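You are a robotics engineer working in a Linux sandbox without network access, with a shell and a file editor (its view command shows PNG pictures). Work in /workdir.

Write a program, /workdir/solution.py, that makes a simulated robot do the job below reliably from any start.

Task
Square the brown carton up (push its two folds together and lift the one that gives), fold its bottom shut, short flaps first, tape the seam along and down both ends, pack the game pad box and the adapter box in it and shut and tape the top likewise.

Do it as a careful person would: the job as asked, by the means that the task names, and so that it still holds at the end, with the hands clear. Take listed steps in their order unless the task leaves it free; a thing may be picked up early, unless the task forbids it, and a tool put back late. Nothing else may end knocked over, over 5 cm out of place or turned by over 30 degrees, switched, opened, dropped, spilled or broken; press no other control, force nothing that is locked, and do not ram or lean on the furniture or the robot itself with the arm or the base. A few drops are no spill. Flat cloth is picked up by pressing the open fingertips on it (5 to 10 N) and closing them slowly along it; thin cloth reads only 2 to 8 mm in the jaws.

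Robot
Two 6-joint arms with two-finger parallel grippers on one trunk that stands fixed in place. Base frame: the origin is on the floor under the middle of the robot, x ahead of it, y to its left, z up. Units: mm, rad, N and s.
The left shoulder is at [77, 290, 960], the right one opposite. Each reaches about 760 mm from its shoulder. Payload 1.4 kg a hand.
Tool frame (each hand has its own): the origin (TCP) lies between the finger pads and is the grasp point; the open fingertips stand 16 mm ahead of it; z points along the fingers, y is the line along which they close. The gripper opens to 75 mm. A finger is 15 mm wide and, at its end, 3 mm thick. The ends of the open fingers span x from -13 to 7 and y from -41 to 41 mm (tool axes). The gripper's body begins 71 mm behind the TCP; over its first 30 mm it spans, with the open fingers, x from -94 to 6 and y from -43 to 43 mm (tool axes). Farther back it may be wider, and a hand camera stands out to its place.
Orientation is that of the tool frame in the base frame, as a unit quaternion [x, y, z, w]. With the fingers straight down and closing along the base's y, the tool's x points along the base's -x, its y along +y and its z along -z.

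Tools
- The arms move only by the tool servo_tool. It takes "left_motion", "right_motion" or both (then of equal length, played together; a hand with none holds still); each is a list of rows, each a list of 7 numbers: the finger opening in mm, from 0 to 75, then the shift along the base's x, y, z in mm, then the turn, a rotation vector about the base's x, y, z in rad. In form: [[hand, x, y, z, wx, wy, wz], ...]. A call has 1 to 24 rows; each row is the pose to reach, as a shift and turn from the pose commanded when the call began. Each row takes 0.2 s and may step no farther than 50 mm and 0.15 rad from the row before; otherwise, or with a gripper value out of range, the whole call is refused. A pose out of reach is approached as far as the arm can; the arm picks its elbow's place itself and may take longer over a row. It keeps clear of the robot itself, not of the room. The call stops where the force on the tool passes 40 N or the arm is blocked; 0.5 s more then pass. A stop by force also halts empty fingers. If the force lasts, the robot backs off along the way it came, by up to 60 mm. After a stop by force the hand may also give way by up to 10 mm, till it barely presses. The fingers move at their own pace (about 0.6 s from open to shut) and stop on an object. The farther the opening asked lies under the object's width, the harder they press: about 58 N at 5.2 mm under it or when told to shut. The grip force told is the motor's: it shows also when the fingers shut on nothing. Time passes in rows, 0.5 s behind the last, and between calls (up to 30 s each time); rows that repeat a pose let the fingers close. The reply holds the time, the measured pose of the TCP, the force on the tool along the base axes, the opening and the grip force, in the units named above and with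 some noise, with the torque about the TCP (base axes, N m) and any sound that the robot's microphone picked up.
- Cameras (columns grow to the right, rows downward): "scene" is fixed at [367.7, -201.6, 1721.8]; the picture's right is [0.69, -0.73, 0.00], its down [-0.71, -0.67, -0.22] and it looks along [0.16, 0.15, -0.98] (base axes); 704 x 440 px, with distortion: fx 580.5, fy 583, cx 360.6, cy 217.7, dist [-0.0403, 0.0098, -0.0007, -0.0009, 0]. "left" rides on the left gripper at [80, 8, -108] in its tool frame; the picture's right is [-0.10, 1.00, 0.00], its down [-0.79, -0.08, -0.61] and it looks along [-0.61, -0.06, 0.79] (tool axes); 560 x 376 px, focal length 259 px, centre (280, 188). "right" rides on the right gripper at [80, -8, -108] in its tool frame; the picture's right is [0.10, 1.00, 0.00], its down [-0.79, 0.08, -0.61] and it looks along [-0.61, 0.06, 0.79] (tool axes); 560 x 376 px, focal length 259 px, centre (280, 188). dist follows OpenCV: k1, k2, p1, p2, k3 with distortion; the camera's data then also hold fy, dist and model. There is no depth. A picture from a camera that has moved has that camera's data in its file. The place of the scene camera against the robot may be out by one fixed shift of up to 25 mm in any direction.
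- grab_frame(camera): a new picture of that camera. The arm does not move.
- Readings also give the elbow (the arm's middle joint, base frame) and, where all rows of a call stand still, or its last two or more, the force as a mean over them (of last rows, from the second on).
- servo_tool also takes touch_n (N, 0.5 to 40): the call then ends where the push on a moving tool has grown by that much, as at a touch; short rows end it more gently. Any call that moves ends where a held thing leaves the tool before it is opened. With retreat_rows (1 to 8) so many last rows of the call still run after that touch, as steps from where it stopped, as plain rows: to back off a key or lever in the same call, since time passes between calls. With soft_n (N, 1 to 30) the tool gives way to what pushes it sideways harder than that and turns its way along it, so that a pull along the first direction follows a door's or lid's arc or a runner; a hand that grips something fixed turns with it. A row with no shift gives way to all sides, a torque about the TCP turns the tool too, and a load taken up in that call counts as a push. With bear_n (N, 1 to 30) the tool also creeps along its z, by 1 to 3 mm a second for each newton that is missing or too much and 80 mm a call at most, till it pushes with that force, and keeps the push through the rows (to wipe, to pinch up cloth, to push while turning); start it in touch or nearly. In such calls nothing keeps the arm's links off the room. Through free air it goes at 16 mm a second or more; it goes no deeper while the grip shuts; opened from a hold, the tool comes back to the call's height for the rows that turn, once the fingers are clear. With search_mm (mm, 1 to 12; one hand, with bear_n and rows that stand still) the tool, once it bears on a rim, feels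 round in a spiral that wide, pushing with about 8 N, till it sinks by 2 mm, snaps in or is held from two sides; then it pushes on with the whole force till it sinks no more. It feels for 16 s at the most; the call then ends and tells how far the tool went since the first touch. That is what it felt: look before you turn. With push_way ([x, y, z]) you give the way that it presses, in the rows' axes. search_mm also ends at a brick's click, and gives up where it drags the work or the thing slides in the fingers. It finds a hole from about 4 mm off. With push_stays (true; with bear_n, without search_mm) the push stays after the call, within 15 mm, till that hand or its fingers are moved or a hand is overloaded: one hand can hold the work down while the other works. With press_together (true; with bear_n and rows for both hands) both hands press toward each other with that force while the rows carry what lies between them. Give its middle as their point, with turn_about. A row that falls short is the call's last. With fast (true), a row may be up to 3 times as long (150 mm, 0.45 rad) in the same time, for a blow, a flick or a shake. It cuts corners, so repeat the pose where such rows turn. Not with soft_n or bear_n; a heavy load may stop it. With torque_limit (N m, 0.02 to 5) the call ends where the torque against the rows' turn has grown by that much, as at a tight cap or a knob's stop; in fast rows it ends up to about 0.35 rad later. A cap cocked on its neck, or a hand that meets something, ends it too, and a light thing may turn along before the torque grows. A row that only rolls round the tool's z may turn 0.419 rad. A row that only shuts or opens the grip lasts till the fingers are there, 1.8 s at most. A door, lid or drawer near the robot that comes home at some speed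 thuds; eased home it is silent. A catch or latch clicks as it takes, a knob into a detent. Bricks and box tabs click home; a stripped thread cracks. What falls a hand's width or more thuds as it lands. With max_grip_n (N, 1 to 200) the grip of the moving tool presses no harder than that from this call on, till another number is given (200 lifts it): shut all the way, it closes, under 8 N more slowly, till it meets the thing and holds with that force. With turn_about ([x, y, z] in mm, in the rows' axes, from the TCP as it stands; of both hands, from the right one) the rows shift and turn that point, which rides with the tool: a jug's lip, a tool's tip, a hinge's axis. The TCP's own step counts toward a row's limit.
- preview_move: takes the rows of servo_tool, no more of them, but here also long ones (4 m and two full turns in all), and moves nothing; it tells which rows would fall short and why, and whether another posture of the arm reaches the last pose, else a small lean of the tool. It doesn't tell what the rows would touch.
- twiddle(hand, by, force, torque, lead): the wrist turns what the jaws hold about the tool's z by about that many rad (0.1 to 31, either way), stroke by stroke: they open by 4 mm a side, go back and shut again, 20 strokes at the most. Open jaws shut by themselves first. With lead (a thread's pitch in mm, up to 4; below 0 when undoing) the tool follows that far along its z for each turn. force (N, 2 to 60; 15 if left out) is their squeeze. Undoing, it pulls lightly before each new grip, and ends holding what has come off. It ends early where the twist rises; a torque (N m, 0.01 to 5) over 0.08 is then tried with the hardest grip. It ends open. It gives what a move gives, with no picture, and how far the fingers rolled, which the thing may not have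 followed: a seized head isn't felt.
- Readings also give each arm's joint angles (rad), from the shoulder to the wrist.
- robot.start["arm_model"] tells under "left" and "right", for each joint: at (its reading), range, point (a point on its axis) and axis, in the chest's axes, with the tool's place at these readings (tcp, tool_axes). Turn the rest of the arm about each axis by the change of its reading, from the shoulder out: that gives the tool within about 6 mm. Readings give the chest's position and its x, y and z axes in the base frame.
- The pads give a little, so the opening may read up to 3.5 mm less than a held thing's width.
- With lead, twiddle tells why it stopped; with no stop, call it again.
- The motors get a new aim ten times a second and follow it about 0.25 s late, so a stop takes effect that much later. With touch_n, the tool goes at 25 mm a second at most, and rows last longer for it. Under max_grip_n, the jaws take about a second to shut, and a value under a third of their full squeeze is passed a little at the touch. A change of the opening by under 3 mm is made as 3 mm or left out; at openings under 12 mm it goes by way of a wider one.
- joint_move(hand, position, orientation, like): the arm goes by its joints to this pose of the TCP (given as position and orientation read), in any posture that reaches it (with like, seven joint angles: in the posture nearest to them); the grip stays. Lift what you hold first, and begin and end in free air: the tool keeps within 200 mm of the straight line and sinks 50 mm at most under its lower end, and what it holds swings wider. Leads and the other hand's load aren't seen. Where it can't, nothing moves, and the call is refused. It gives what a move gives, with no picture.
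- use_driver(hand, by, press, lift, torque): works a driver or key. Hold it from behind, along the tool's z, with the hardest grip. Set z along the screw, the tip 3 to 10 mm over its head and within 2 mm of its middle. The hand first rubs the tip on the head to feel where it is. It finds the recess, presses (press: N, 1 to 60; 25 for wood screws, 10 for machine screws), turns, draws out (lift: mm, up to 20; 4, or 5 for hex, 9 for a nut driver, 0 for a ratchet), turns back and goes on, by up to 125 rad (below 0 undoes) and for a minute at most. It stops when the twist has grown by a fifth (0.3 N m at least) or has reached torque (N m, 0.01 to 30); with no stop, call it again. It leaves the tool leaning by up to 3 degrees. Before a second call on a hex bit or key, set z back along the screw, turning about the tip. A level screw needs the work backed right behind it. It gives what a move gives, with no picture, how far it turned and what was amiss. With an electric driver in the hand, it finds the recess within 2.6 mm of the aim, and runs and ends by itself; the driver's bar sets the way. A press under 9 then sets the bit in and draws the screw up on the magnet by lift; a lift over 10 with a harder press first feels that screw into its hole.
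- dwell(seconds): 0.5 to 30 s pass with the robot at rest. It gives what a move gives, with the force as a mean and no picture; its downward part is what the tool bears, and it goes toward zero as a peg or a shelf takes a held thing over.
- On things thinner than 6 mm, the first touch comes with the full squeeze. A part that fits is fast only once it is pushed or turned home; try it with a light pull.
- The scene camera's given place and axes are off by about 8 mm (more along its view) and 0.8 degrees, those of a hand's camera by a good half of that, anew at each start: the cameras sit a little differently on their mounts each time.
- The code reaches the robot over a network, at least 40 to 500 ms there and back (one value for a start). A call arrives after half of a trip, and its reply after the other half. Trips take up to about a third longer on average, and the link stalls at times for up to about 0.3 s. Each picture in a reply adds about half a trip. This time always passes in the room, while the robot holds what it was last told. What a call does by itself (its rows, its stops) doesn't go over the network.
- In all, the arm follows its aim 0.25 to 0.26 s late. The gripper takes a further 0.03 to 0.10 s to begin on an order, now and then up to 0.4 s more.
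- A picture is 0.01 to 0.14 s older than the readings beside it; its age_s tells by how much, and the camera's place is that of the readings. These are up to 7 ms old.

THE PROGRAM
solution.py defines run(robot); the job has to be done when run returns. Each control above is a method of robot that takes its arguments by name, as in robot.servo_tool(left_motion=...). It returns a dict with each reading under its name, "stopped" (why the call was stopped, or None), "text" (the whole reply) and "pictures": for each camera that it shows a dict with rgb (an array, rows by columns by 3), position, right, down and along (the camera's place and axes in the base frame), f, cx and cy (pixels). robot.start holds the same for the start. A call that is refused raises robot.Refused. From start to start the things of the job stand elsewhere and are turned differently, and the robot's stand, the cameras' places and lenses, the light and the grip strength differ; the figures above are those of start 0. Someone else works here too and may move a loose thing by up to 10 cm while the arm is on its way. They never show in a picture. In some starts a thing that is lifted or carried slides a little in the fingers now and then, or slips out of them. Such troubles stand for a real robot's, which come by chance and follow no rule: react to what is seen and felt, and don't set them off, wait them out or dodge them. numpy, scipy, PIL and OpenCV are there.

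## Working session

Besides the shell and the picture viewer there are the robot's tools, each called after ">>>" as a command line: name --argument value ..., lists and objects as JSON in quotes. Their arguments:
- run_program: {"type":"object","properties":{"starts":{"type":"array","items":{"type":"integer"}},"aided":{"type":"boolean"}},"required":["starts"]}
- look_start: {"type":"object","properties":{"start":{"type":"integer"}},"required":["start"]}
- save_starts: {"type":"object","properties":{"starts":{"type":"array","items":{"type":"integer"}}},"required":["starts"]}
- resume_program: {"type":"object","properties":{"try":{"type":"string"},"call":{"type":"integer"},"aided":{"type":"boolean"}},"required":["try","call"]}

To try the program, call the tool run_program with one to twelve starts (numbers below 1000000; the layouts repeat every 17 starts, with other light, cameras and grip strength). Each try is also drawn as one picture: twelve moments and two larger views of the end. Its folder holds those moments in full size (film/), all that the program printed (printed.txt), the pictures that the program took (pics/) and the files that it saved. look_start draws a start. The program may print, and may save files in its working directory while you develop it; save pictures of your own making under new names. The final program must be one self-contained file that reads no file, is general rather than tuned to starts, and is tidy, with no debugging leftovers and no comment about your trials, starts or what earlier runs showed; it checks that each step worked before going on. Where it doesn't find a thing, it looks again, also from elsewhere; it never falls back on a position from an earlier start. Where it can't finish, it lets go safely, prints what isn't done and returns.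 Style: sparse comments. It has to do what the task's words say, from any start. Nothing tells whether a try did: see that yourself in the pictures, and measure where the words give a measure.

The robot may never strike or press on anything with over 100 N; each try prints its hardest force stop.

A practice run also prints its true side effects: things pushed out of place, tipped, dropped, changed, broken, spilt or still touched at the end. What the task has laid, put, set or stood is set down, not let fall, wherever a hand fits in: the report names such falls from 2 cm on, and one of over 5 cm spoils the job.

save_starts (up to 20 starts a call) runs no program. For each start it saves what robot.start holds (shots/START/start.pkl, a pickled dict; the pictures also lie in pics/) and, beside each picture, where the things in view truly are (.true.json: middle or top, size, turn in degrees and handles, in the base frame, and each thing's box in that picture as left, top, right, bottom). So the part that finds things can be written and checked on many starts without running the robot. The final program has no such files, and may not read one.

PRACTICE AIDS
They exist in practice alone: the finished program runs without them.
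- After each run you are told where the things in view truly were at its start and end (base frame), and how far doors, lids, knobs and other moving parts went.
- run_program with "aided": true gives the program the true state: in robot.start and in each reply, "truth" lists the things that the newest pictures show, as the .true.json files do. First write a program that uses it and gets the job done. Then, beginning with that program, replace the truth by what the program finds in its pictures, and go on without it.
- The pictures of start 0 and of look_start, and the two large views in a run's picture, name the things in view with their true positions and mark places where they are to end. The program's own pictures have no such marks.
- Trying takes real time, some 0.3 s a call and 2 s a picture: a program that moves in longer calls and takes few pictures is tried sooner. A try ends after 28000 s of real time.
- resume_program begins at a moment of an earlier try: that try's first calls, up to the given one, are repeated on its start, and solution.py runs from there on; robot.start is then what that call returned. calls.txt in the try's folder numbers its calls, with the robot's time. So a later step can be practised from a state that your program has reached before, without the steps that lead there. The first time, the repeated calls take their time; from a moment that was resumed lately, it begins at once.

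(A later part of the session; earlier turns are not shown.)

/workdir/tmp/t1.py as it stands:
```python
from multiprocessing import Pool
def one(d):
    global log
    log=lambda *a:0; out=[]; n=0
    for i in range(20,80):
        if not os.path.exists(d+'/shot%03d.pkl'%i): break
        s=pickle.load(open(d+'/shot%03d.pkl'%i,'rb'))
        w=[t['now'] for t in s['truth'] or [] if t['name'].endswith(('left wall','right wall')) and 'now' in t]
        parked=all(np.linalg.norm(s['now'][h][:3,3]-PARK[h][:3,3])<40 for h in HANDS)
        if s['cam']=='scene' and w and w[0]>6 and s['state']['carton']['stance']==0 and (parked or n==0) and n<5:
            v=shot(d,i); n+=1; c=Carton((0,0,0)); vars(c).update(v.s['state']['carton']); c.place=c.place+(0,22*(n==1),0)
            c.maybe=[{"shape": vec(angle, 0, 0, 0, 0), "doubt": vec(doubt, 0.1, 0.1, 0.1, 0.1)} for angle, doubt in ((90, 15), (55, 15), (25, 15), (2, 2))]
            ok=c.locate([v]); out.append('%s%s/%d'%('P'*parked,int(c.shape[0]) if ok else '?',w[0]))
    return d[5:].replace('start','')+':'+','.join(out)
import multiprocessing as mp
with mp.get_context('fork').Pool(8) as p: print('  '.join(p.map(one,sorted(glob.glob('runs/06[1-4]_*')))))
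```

```bash
cd /workdir; ./ed <<'E'
sub('6','((90, 15), (55, 15), (25, 15), (2, 2))','((91, 4), (60, 15), (25, 15), (2, 2))')
E
grep -n -B7 -A2 -m2 "FAILED" runs/064_start117/log.txt | cut -c1-330 | grep -v "locate"; grep -B2 "FAILED" runs/064_start117/log.txt | tail -3 | cut -c1-400; grep -c FAILED runs/064_start117/log.txt
```

```text
138-@-68,16 [ -4.5 -75.9  17.2] [-0.   0.8 -8.6] 4 
139-   TEXT 208 436.3 ['heard: rip, rip, rip']
140-   TEXT 209 437.4 ['heard: rip']
141-@95,16 [-8.7 84.1 17.3] [ 0.   0.4 -8.7] 8 
142-   TEXT 212 448.5 ['right hand out of reach, : row 12 (row 12: the arm would meet the other arm; short by 3.0 mm and 0.017 rad)', 'heard: rip']
143-@60,70 [ 0.7 58.2 74.1] [ 0.3 -0.6 -0.7] 9 
144-PRINT 214 Trying to seal: a hand has fallen short of its goal.
145:FAILED call 214 play:require(not short, "a hand has fallen sh < go:self.play({h: t + t[-1:] * rest for h, t < roll:self.arms.go(right=[self.roller(*where)  < down_left_end:self.roll((113 + lead, 15, 44, (0, -7)), < tape_seam:taping.down_left_end() < seal:tape_seam(job)
146-  #61 bB=90.3 bT=1.8 fB=90.3 lB=91.7 lW=87.6 rB=91.9 [406, -145, 871] y-33.0 t90
147-   TEXT 220 464.9 ['heard: snap']
--
187-   TEXT 273 594.4 ['heard: rip, rip, rip, rip']
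188-   TEXT 274 595.7 ['heard: rip']
189-@95,16 [-8.  84.7 17.4] [-0.1  0.5 -8.6] 9 
190-   REACH 275 left -0.1
191-   TEXT 277 605.8 ['right hand out of reach, : row 12 (row 12: the arm would meet the other arm; short by 7.0 mm and 0.035 rad)', 'heard: rip']
192-@60,70 [-4.2 60.6 72.4] [ 1.3 -1.4 -1.5] 10 
193-PRINT 279 Trying to seal: a hand has fallen short of its goal.
194:FAILED call 279 play:require(not short, "a hand has fallen sh < go:self.play({h: t + t[-1:] * rest for h, t < roll:self.arms.go(right=[self.roller(*where)  < down_left_end:self.roll((113 + lead, 15, 44, (0, -7)), < tape_seam:taping.down_left_end() < seal:tape_seam(job)
195-  #78 bB=90.3 fB=90.3 fT=1.6 lB=91.7 lW=87.6 rB=91.8 [409, -149, 871] y-33.0 t90
196-   TEXT 285 622.2 ['heard: snap']
@60,70 [ 1.9 60.9 72.2] [-0.1  0.1 -0.3] 9 
PRINT 470 Trying to seal: the left hand does not reach that far.
FAILED call 470 play:require(self[h].margin(*track) > -0.12,  < go:self.play({h: t + t[-1:] * rest for h, t < along_seam:self.arms.go(left=[pinning(C, 0, 30, 70) < tape_seam:taping.along_seam() < seal:tape_seam(job)
5
```

```bash
cd /workdir; grep -B22 -A1 -m1 "FAILED" runs/064_start120/log.txt | cut -c1-210
```

```text
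   fold right 88.04 59.38 6.82 -1.15
  #119 bB=90 bT=90.3 fB=90 fT=52.6 lB=89.7 lT=90 lW=87.6 rB=89.7 rT=92.2 rW=87.6 [476, -13, 792] y-31.0 t90
   locate carton ['scene'] [437.3 -78.9  58.9  92.1  90.   85.9  53.3  84.6] shown 0.24 bare 0.0 unsure [2.1 1.3 0.6] 73
   locate carton ['scene'] [437.1 -78.8  58.8  92.1  90.   85.9  53.3  84.8] shown 0.24 bare 0.0 unsure [1.7 1.2 0.6] 81
  #120 bB=90 bT=90.3 fB=90 fT=52.6 lB=89.7 lT=90 lW=87.6 rB=89.7 rT=92.2 rW=87.6 [476, -13, 792] y-31.0 t90
   locate carton ['scene'] [437.3 -78.8  58.9  92.2  90.   85.9  53.1  84.8] shown 0.39 bare 0.0 unsure [0.6 0.6 0.5] 103
  #121 bB=90 bT=90.3 fB=90 fT=52.6 lB=89.7 lT=90 lW=87.6 rB=89.7 rT=92.2 rW=87.6 [476, -13, 792] y-31.0 t90
   locate carton ['scene'] [437.5 -79.   58.8  91.9  90.   85.8  53.1  84.6] shown 0.25 bare 0.0 unsure [2.1 1.3 0.6] 75
   locate carton ['scene'] [437.4 -79.   58.8  91.8  90.   85.8  53.1  84.8] shown 0.25 bare 0.0 unsure [1.8 1.2 0.6] 78
  #122 bB=90 bT=90.3 fB=90 fT=52.6 lB=89.7 lT=90 lW=87.6 rB=89.7 rT=92.2 rW=87.6 [476, -13, 792] y-31.0 t90
   locate carton ['scene'] [437.3 -78.9  58.9  92.2  90.   85.9  52.8  84.7] shown 0.39 bare 0.0 unsure [0.6 0.6 0.5] 103
  #123 bB=90 bT=90.3 fB=90 fT=52.6 lB=89.7 lT=90 lW=87.6 rB=89.7 rT=92.2 rW=87.6 [476, -13, 792] y-31.0 t90
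   locate carton ['scene'] [437.5 -79.   58.9  91.8  90.   85.8  52.9  84.5] shown 0.24 bare 0.0 unsure [1.8 1.2 0.6] 78
   locate carton ['scene'] [437.3 -78.9  58.9  91.8  90.   85.8  52.9  84.7] shown 0.24 bare 0.0 unsure [1.6 1.1 0.6] 80
  #124 bB=90 bT=90.3 fB=90 fT=52.6 lB=89.7 lT=90 lW=87.6 rB=89.7 rT=92.2 rW=87.6 [476, -13, 792] y-31.0 t90
   locate carton ['scene'] [437.3 -78.9  58.9  92.1  90.   85.9  52.7  84.7] shown 0.39 bare 0.0 unsure [0.7 0.6 0.5] 101
  #125 bB=90 bT=90.3 fB=90 fT=52.6 lB=89.7 lT=90 lW=87.6 rB=89.7 rT=92.2 rW=87.6 [476, -13, 792] y-31.0 t90
   locate carton ['scene'] [437.1 -78.7  58.9  92.3  90.   85.9  52.7  84.7] shown 0.25 bare 0.0 unsure [1.5 1.  0.6] 80
   locate carton ['scene'] [437.1 -78.7  58.9  92.3  90.   85.9  52.7  84.7] shown 0.25 bare 0.0 unsure [1.5 1.  0.6] 80
  #126 bB=90 bT=90.3 fB=90 fT=52.6 lB=89.7 lT=90 lW=87.6 rB=89.7 rT=92.2 rW=87.6 [476, -13, 792] y-31.0 t90
   locate carton ['scene'] [437.3 -78.9  58.9  92.2  90.   85.9  52.6  84.5] shown 0.39 bare 0.0 unsure [0.7 0.6 0.5] 101
PRINT 452 Trying to seal2: the carton does not stay in its place.
FAILED call 452 approach:raise Failed(f"the {thing.name} does not < hold_shut:job.approach(carton, lambda: {"left": st < fold_near_flap:hold_shut(job) < seal:fold_near_flap(job)
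  #127 bB=90 bT=90.3 fB=90 fT=52.6 lB=89.7 lT=90 lW=87.6 rB=89.7 rT=92.2 rW=87.6 [476, -13, 792] y-31.0 t90
```

```bash
cd /workdir && wc -l prog/*.py && cat mk && cat src/t1.py
```

```text
  135 prog/1_geometry.py
  345 prog/2_arm.py
  165 prog/3_see.py
  260 prog/4_things.py
  248 prog/5_job.py
  267 prog/6_square.py
  174 prog/7_flaps.py
  310 prog/8_tape.py
  139 prog/9_pack.py
   67 prog/a_run.py
 2110 total
#!/bin/bash
# mk LAST: dev build that stops after step LAST
cd /workdir; cat prog/*.py src/dev.py src/t1.py > solution.py; echo "LAST='$1'" >> solution.py; python3 -m py_compile solution.py
DEV_STEPS=list(zip('survey square stand short seal turn pad adapter short2 seal2 back'.split(),[s for _,s in STEPS]))
RENAME=dict(lay='square',gun='seal',face='seal',insp='seal',face2='seal2',insp2='seal2')
G=drop('right',['line_up','leave','set_aside'],(3,90)); B=drop('left',['put_in'],(8,36))
FAULTS={}
def run(robot):
    dev_run(robot,DEV_STEPS,LAST)
```

```bash
cd /workdir && cat prog/1_geometry.py prog/2_arm.py
```

```text
"""Squares up a flat carton, shuts and tapes its bottom, packs two boxes in it, and shuts and tapes its top."""
import math
import re
from contextlib import suppress
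from copy import copy
from functools import cache, partial
from itertools import product

import cv2
import numpy as np
from scipy.spatial.transform import Rotation

HANDS = ("left", "right")
SIDE = {"left": 1.0, "right": -1.0}
OTHER = {"left": "right", "right": "left"}
SHOULDER = {h: np.array([60, 300 * SIDE[h], 960]) for h in HANDS}
X, Y, Z = np.eye(3)
TABLE_Z = 740.0
rad = math.radians


class Failed(Exception):
    pass


def require(condition, trouble):
    if not condition:
        raise Failed(trouble)


# ---------------------------------------------------------------- geometry

def vec(*a):
    return np.array(a, float)


def unit(v):
    v = np.asarray(v, float)
    return v / np.linalg.norm(v)


def sin(degrees):
    return math.sin(rad(degrees))


def cos(degrees):
    return math.cos(rad(degrees))


def rot(v):
    return cv2.Rodrigues(np.asarray(v, float))[0]


def spin(axis, degrees):
    return rot(axis * rad(degrees))


def rotvec(R):
    return Rotation.from_matrix(R).as_rotvec()


def pose(p=(0, 0, 0), R=np.eye(3)):
    T = np.eye(4)
    T[:3, :3], T[:3, 3] = R, p
    return T


def placed(x, y, yaw, z=TABLE_Z):
    return pose((x, y, z), spin(Z, yaw))


def inv(T):
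    return pose(-T[:3, :3].T @ T[:3, 3], T[:3, :3].T)


def at(T, p):
    return np.asarray(p, float) @ T[:3, :3].T + T[:3, 3]


def shifted(T, d):
    return pose(T[:3, 3] + d, T[:3, :3])


def nudged(T, d):
    """T moved by three shifts and three turns in its own axes."""
    return T @ pose(d[:3], rot(d[3:]))


def aim(z, x):
    """Tool axes with the fingers along z and the camera's side toward x."""
    z = unit(z)
    x = unit(np.asarray(x, float) - z * np.dot(x, z))
    return np.c_[x, np.cross(z, x), z]


def pointing(heading, pitch):
    """Tool axes with the fingers pitched down along a heading and the camera under them."""
    d = vec(cos(heading), sin(heading), 0)
    return aim(d * cos(pitch) - Z * sin(pitch), -d * sin(pitch) - Z * cos(pitch))


def blend(A, B, t):
    w = rotvec(B[:3, :3] @ A[:3, :3].T)
    return pose(A[:3, 3] + t * (B[:3, 3] - A[:3, 3]), rot(w * t) @ A[:3, :3])


def gap(A, B):
    turn = np.clip((np.sum(A[:3, :3] * B[:3, :3]) - 1) / 2, -1, 1)
    return np.linalg.norm(A[:3, 3] - B[:3, 3]), math.acos(turn)


def wrap(degrees, period=360):
    return (degrees + period / 2) % period - period / 2


CORNERS = np.array([(i, j, k) for i in (0, 1) for j in (0, 1) for k in (0, 1)], float)
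EDGES = np.array([(a, b) for a in range(8) for b in range(a) if a ^ b in (1, 2, 4)])


def block(origin, *sides):
    return origin + CORNERS @ np.array(sides, float)


def span(low, high):
    return vec(*low) + CORNERS * (vec(*high) - vec(*low))


def distances(points, blocks):
    """The signed distance from each point to the nearest block."""
    sides = blocks[:, [4, 2, 1]] - blocks[:, :1]
    size = np.linalg.norm(sides, axis=2)
    axes = (sides / size[..., None]).reshape(-1, 3)
    middle = (axes * np.repeat(blocks.mean(1), 3, 0)).sum(1)
    d = abs(points @ axes.T - middle).reshape(*points.shape[:-1], -1, 3) - size / 2
    return (np.linalg.norm(np.maximum(d, 0), axis=-1) + np.minimum(d.max(-1), 0)).min(-1)


# ---------------------------------------------------------------- arm model

UPPER, FORE, FORE_BEND, WRIST, TOOL = 264.0, 252.3, 0.2401, 74.0, vec(43.8, 0, 166.4)
LOW = vec(-2.583, -1.536, 0.47, -1.536, 0.035, -2.059)
HIGH = vec(3.019, 2.059, 3.054, 1.536, 3.107, 2.059)
GAIN = vec(80, 80, 80, 10, 10, 10)
FLEX = vec(0.002, 0.002, 0.002, 0.006, 0.01, 0.01)
GIVE = 1 / GAIN + FLEX
TIP = vec(-3, 0, 16)


def joints_for(hand, T):
    """The joint angles for a tool pose; beyond the arm's length the third goes on falling below its limit."""
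    s, R = SIDE[hand], T[:3, :3]
    w = T[:3, 3] - R @ TOOL - SHOULDER[hand]
    yaw = math.atan2(w[1], w[0])
    out, side = vec(math.cos(yaw), math.sin(yaw), 0), vec(-math.sin(yaw), math.cos(yaw), 0)
    pitch = math.atan2(R[:, 2] @ out, R[2, 2]) % (2 * math.pi)
    swing = math.asin(min(max(R[:, 2] @ side, -1), 1))
    r, h = w @ out - 20 - WRIST * math.sin(pitch), w[2] - WRIST * math.cos(pitch)
    c = (r * r + h * h - UPPER ** 2 - FORE ** 2) / (2 * UPPER * FORE)
    bend = math.acos(max(c, -1)) if c < 0.99 else 0.1415 - 3 * (c - 0.99)
    q2 = math.atan2(r, h) - math.atan2(FORE * math.sin(bend), UPPER + FORE * math.cos(bend))
    q3 = bend + FORE_BEND
    x0 = out * math.cos(pitch) - Z * math.sin(pitch)
    roll = math.atan2(-x0 @ R[:, 1], x0 @ R[:, 0])
    return vec(-s * yaw, q2, q3, pitch - q2 - q3, math.pi / 2 + s * swing, -s * roll)


def links_for(hand, q):
    """Shoulder, elbow, wrist and wrist centre, and the tool's pose, for one set of joint angles or many."""
    s = SIDE[hand]
    q = np.moveaxis(np.asarray(q, float), -1, 0)[..., None]
    out, side = X * np.cos(q[0]) - s * Y * np.sin(q[0]), s * X * np.sin(q[0]) + Y * np.cos(q[0])
    pitch, swing, roll = q[1] + q[2] + q[3], s * (q[4] - math.pi / 2), -s * q[5]
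    points = [SHOULDER[hand] + 20 * out]
    for length, a in ((UPPER, q[1]), (FORE, q[1] + q[2] - FORE_BEND), (WRIST, pitch)):
        points.append(points[-1] + length * (out * np.sin(a) + Z * np.cos(a)))
    ahead, x = out * np.sin(pitch) + Z * np.cos(pitch), out * np.cos(pitch) - Z * np.sin(pitch)
    y, z = side * np.cos(swing) - ahead * np.sin(swing), ahead * np.cos(swing) + side * np.sin(swing)
    T = np.zeros(out.shape[:-1] + (4, 4))
    T[..., :3, :3] = np.stack([x * np.cos(roll) + y * np.sin(roll), y * np.cos(roll) - x * np.sin(roll), z], -1)
    T[..., :3, 3], T[..., 3, 3] = points[-1] + T[..., :3, :3] @ TOOL, 1
    return np.stack(points, -2), T


def jacobian(hand, q, point=(0, 0, 0)):
    """How a point of the tool shifts (m) and how the tool turns with each joint."""
    T = links_for(hand, q + 1e-5 * np.eye(7, 6))[1]
    p = T[:, :3, :3] @ vec(*point) + T[:, :3, 3]
    turn = T[:6, :3, :3] @ T[6, :3, :3].T
    return np.c_[(p[:6] - p[6]) / 1000, turn[:, [2, 0, 1], [1, 2, 0]]].T / 1e-5


def sag(hand, q):
    """How far the arm's own weight bends it beyond its readings."""
    P, T = links_for(hand, q)
    out = vec(math.cos(q[0]), -SIDE[hand] * math.sin(q[0]), 0)
    reach = np.vstack([(P[:3] + P[1:]) / 2, at(T, (-35, 0, -105))]) @ out
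    torque = [vec(12.2, 8.4, 4.5, 9.5)[j:] @ (reach[j:] - P[j] @ out) / 1000 for j in range(3)]
    wrist = -9.5 * jacobian(hand, q, (-35, 0, -105))[2, 4]
    return vec(0, *torque, wrist, 0) * vec(0, 0.0021, 0.0006, 0.006, 0.011, 0)


def loaded(hand, T, *loads, torque=(0, 0, 0)):
    """The command under which the soft arm rests at T while it exerts these forces at these points of the tool."""
    q = joints_for(hand, T)
    wrench = np.r_[0, 0, 0, torque] + sum(np.r_[f, np.cross(T[:3, :3] @ p / 1000, f)] for f, p in loads)
    return links_for(hand, q + GIVE * (wrench @ jacobian(hand, q)))[1]


def tip_at(p, R):
    return pose(p - R @ TIP, R)


def backed(T, distance):
    return T @ pose((0, 0, -distance))


def leaned(hand, T, degrees):
    """T turned about the fingertips so that the wrist comes nearer to the shoulder."""
    tip = at(T, TIP)
    return tip_at(tip, spin(unit(np.cross(tip - SHOULDER[hand], Z)), degrees) @ T[:3, :3])


def hand_balls(hand, width):
    """Balls (x, y, z, radius) that wrap the hand, in the tool's axes."""
    balls = [(-3 - 26 * t, s * (width / 2 + 2 + 8 * t), 11 - 72 * t, 6 + 15 * t) for t in (0, 0.2, 0.45, 0.7, 1)
             for s in (-1, 1)]
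    balls += [(x, y, -88, 19) for x in (-77, -44, -11) for y in (-27, 0, 27)]
    balls += [(-44, 0, -125, 38), (-44, 0, -166, 42), (18, 0, -128, 12), (50, 4 * SIDE[hand], -124, 12)]
    return np.array(balls + [(87, 8 * SIDE[hand], -117, 21)])


ALONG_ARM = np.array([np.interp(np.r_[0.3:2.81:0.125], range(4), row) for row in np.eye(4)]).T


def arm_balls(hand, q, on_tool):
    """The middles and radii of balls that wrap the whole arm."""
    P, T = links_for(hand, q)
    tool = on_tool[:, :3] @ np.swapaxes(T[..., :3, :3], -1, -2) + T[..., None, :3, 3]
    return np.concatenate([ALONG_ARM @ P, tool], -2), np.r_[np.full(len(ALONG_ARM), 42.0), on_tool[:, 3]]


class Arm:
    """One arm. `now` and `aim` are true poses; `errors` hold what its readings and its camera's place are off by."""
    USUAL = np.r_[np.radians([0, -1.7, 0.5, 0, 0, 0]), 0, 0, -4, np.zeros(6)]
    SPREAD = np.r_[np.radians([0.8, 0.7, 0.8, 3, 2, 3]), 12, 10, 6, 4, 4, 8, np.radians([0.5, 0.5, 0.5])]

    def __init__(self, hand):
        self.hand, self.errors, self.grip = hand, self.USUAL.copy(), 75.0
        self.read = self.sent = self.width = None
        self.carry()

    def carry(self, thing=None):
        """Takes note of a load: its weight, its middle and balls that wrap it, in the tool's axes."""
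        self.held, self.weight, self.middle, self.load = thing, 0.0, np.zeros(3), np.zeros((0, 4))
        if thing:
            T, balls = inv(thing.grip), thing.balls()
            self.weight, self.middle = thing.WEIGHT, at(T, thing.MIDDLE)
            self.load = np.c_[at(T, balls[:, :3]), balls[:, 3]]

    def bearing(self, q):
        """The joint torques that hold the load up."""
        return self.weight * jacobian(self.hand, q, self.middle)[2] if self.weight else 0.0

    def posture(self, bent=True):
        q = joints_for(self.hand, self.read)
        return q + sag(self.hand, q) - bent * FLEX * self.torque()

    def torque(self):
        return (joints_for(self.hand, self.sent) - joints_for(self.hand, self.read)) * GAIN

    def true(self, q, errors=None):
        errors = self.errors if errors is None else errors
        return shifted(links_for(self.hand, q + errors[:6])[1], errors[6:9])

    @property
    def now(self):
        return self.true(self.posture())

    @property
    def aim(self):
        q = joints_for(self.hand, self.sent)
        return self.true(q + sag(self.hand, q) - GIVE * self.bearing(q - GIVE * self.bearing(q)))

    @property
    def tip(self):
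        return at(self.now, TIP)

    def motor_angles(self, T):
        q = joints_for(self.hand, shifted(T, -self.errors[6:9])) - self.errors[:6]
        return q - sag(self.hand, q) + GIVE * self.bearing(q)

    def margin(self, *poses):
        """The least room (rad) that any joint has left at these poses."""
        q = np.array([self.motor_angles(T) for T in poses])
        return min((q - LOW).min(), (HIGH - q).min())

    def command(self, T):
        return links_for(self.hand, np.clip(self.motor_angles(T), LOW + 0.01, HIGH - 0.01))[1]

    def exerted(self, point=TIP):
        """The force that the hand exerts at this point of the tool, judged by how far the joints lag."""
        q, trust = joints_for(self.hand, self.now), vec(1, 1, 1, 4, 4, 4)
        lever = jacobian(self.hand, q, point)[:3].T
        return np.linalg.lstsq(lever * trust[:, None], (self.torque() - self.bearing(q)) * trust, rcond=None)[0]

    def balls(self, q, width=None):
        width = max(self.grip, self.width) if width is None else width
        return arm_balls(self.hand, q, np.vstack([hand_balls(self.hand, width), self.load]))


# ---------------------------------------------------------------- motion

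BODY = np.array([span((-400, -450, 797), (162, 450, 860)), span((-400, -100, 0), (-10, 100, 1700)),
                 span((10, -350, 800), (110, -250, 990)), span((10, 250, 800), (110, 350, 990))])


class Arms:
    def __init__(self, robot):
        self.robot, self.heard, self.chance = robot, [], np.random.default_rng(0)
        self.left, self.right = Arm("left"), Arm("right")
        self.take(robot.start)
        self.let_be()

    def __getitem__(self, hand):
        return getattr(self, hand)

    def let_be(self):
        for h in HANDS:
            self[h].sent = self[h].read

    def take(self, reply):
        for line in reply.get("text", "").split("\n"):
            if line.startswith("heard:"):
                self.heard += line[6:].replace(",", " ").split()
        for h in HANDS:
            if h + "_position" in reply:
                self[h].read = pose(reply[h + "_position"], Rotation.from_quat(reply[h + "_orientation"]).as_matrix())
                self[h].width = reply[h + "_grip_width"]
        return reply

    def wait(self, seconds):
        self.take(self.robot.dwell(seconds=seconds))

    def play(self, tracks, grip=None, **options):
        """Runs through lists of poses, one a row."""
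        for h, track in tracks.items():
            require(self[h].margin(*track) > -0.12, f"the {h} hand does not reach that far")
        for h, width in (grip or {}).items():
            self[h].grip = width
        n = max(map(len, tracks.values()))
        tracks = {h: [self[h].command(T) for T in t + t[-1:] * (n - len(t))] for h, t in tracks.items()}
        tracks = split_long_rows({h: [self[h].sent] + t for h, t in tracks.items()})
        for i in range(0, max(map(len, tracks.values())), 24):
            rows = {}
            for h, track in tracks.items():
                A = self[h].sent
                rows[h + "_motion"] = [
                    np.r_[self[h].grip, T[:3, 3] - A[:3, 3], rotvec(T[:3, :3] @ A[:3, :3].T)].tolist()
                    for T in track[i:i + 24]]
            reply = self.take(self.robot.servo_tool(**rows, **options))
            if reply["stopped"]:
                self.let_be()
                raise Failed(f"the move was stopped ({reply['stopped']})")
            short = re.search(r"out of reach.*?row (\d+)", reply["text"])
            for h, track in tracks.items():
                self[h].sent = track[i:i + (int(short[1]) if short else 24)][-1]
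            require(not short, "a hand has fallen short of its goal")

    def go(self, step=15.0, turn=0.08, rest=0, grip=None, options=None, **ways):
        """Moves each hand straight through its poses; the hands keep in step."""
        ways = {h: [self[h].aim] + (w if isinstance(w, list) else [w]) for h, w in ways.items()}
        legs = max(map(len, ways.values()))
        ways = {h: w + w[-1:] * (legs - len(w)) for h, w in ways.items()}
        tracks = {h: [] for h in ways}
        for k in range(1, legs):
            n = max(1, math.ceil(max(max(d / step, a / turn) for d, a in (gap(*w[k - 1:k + 1]) for w in ways.values()))))
            for h, w in ways.items():
                tracks[h] += [blend(w[k - 1], w[k], (i + 1) / n) for i in range(n)]
        self.play({h: t + t[-1:] * rest for h, t in tracks.items()}, grip, **(options or {}))

    def fingers(self, rest=3, options=None, **widths):
        self.play({h: [self[h].aim] * rest for h in widths}, widths, **(options or {}))

    def miss(self, **goals):
        return max(np.linalg.norm(self[h].tip - at(T, TIP)) for h, T in goals.items())

    def settle(self, **goals):
        """Takes up what the joints' friction leaves between the hands and their goals."""
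        for _ in range(3):
            if self.miss(**goals) < 2:
                break
            rest = {h: joints_for(h, T) - joints_for(h, self[h].now) for h, T in goals.items()}
            self.play({h: [links_for(h, joints_for(h, self[h].aim) + np.clip(0.9 * d, -0.04, 0.04))[1]] * 2
                       for h, d in rest.items()})

    def recentre(self, hand):
        """Finds out in free air what pose the robot holds as commanded; after a stop it may not be the one read."""
        arm, q, lags = self[hand], joints_for(hand, self[hand].aim), []
        for way in (0.04, -0.04):
            self.play({hand: [links_for(hand, q + way)[1]] * 2 + [links_for(hand, q)[1]] * 2})
            lags.append((arm.torque() - arm.bearing(q)) / GAIN)
        arm.sent = links_for(hand, joints_for(hand, arm.sent) - np.mean(lags, 0))[1]
        log('   recentre', hand, (arm.aim - links_for(hand, q)[1])[:3, 3], (arm.now - arm.aim)[:3, 3])

    def room(self, hand, q, blocks, width=None):
        """For each posture, how far the arm stays from these blocks and how near it may come to the other arm."""
        middles, radii = self[hand].balls(q, width)
        other = self[OTHER[hand]]
        far, sizes = other.balls(joints_for(other.hand, other.now))
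        apart = np.linalg.norm(middles[..., None, :] - far, axis=-1) - sizes - radii[:, None]
        body = distances(middles[..., 12:, :], BODY) - radii[12:]
        own = np.linalg.norm(middles[..., 21:, None, :] - middles[..., None, :5, :], axis=-1).min(-1) - radii[21:] - 32
        return np.stack([(distances(middles, blocks) - radii).min(-1), apart.min((-1, -2)) - 30,
                         np.minimum(body.min(-1), own.min(-1)) - 12], -1)

    def ease(self, hand, poses, blocks, width):
        """What the joints have left (rad) at these poses, or less where the arm comes near the blocks or the body."""
        q, motors = (np.array([angles(T) for T in poses]) for angles in (partial(joints_for, hand), self[hand].motor_angles))
        room = min(self.room(hand, q, blocks, width)[:, 0].min(), self.room(hand, motors, BODY, width)[:, 2].min())
        return min((motors - LOW).min(), (HIGH - motors).min(), room / 150)

    def route(self, hand, goal, blocks, width):
        """A way through joint space that keeps clear of the blocks and of the robot, or None."""
        a, b = joints_for(hand, self[hand].aim), joints_for(hand, goal)
        ends = self.room(hand, np.array([a, b]), blocks, width)
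        low, high = np.minimum(np.minimum(a, b), LOW + 0.12), np.maximum(np.maximum(a, b), HIGH - 0.12)
        best, shortest = None, np.inf
        for attempt in range(900):
            if best is not None and (attempt == 1 or attempt > 250):
                break
            share = np.sort(self.chance.uniform(0, 1, (min(attempt, 1 + attempt % 3), 1)), 0)
            noise = self.chance.normal(0, 1, (len(share), 6)) * vec(1, 1, 1, 1.5, 1.5, 1) * self.chance.uniform(0.03, 0.5)
            stops = np.vstack([a, np.clip(a + share * (b - a) + noise - vec(0, 1, 0, 0, 0, 0) * abs(noise[:, 1:2]),
                                          low, high), b])
            length = np.r_[0, np.cumsum(np.linalg.norm(np.diff(stops, axis=0) * (500, 500, 400, 280, 200, 110), axis=1))]
            if length[-1] >= shortest:
                continue
            along = np.linspace(0, length[-1], int(length[-1] / 18) + 3)
            q = np.array([np.interp(along, length, column) for column in stops.T]).T
            gain = 0.15 if attempt < 300 else 0.04
            need = np.minimum(np.minimum(ends[0] + gain * along[:, None], ends[1] + gain * along[::-1, None]) - 1, 25)
            if (all((self.room(hand, q[k::4], blocks, width) >= need[k::4]).all() for k in (1, 0, 2, 3)[:len(q)])
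                    and self[hand].margin(*links_for(hand, q)[1]) > -0.1):
                best, shortest = q, length[-1]
        return best

    def travel(self, blocks, grip=None, speed=1.0, **goals):
        """Brings the hands to their goals through free air, one after the other."""
        waiting, grip = list(goals), grip or {}
        for _ in range(4 * len(goals)):
            h = waiting.pop(0)
            width = max(self[h].width, grip.get(h, 0))
            way = self.route(h, goals[h], blocks, width)
            try:
                if way is None:
                    waiting.append(h)
                else:
                    self.play({h: evenly(links_for(h, way)[1], 42 * speed, 0.13 * speed)}, {h: grip.get(h, self[h].grip)})
            except self.robot.Refused:
                waiting.append(h)
            if not waiting:
                return
        raise Failed(f"no free way for the {waiting[0]} hand")


def evenly(poses, step, turn):
    """Rows of even length along a list of poses."""
    along = np.cumsum([0] + [max(d / step, a / turn, 1e-6) for d, a in map(gap, poses, poses[1:])])
    places = np.interp(np.linspace(0, along[-1], math.ceil(along[-1]) + 1)[1:], along, range(len(poses)))
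    return [blend(poses[int(t)], poses[min(int(t) + 1, len(poses) - 1)], t % 1) for t in places]


def split_long_rows(tracks):
    """The rows after the first of each track, with rows put in where a step is longer than the robot takes."""
    rows = {h: [] for h in tracks}
    for k in range(1, max(map(len, tracks.values()))):
        n = max(1, math.ceil(max(max(d / 48, a / 0.145) for d, a in (gap(*t[k - 1:k + 1]) for t in tracks.values()))))
        for h, t in tracks.items():
            rows[h] += [blend(t[k - 1], t[k], (i + 1) / n) for i in range(n)]
    return rows
```

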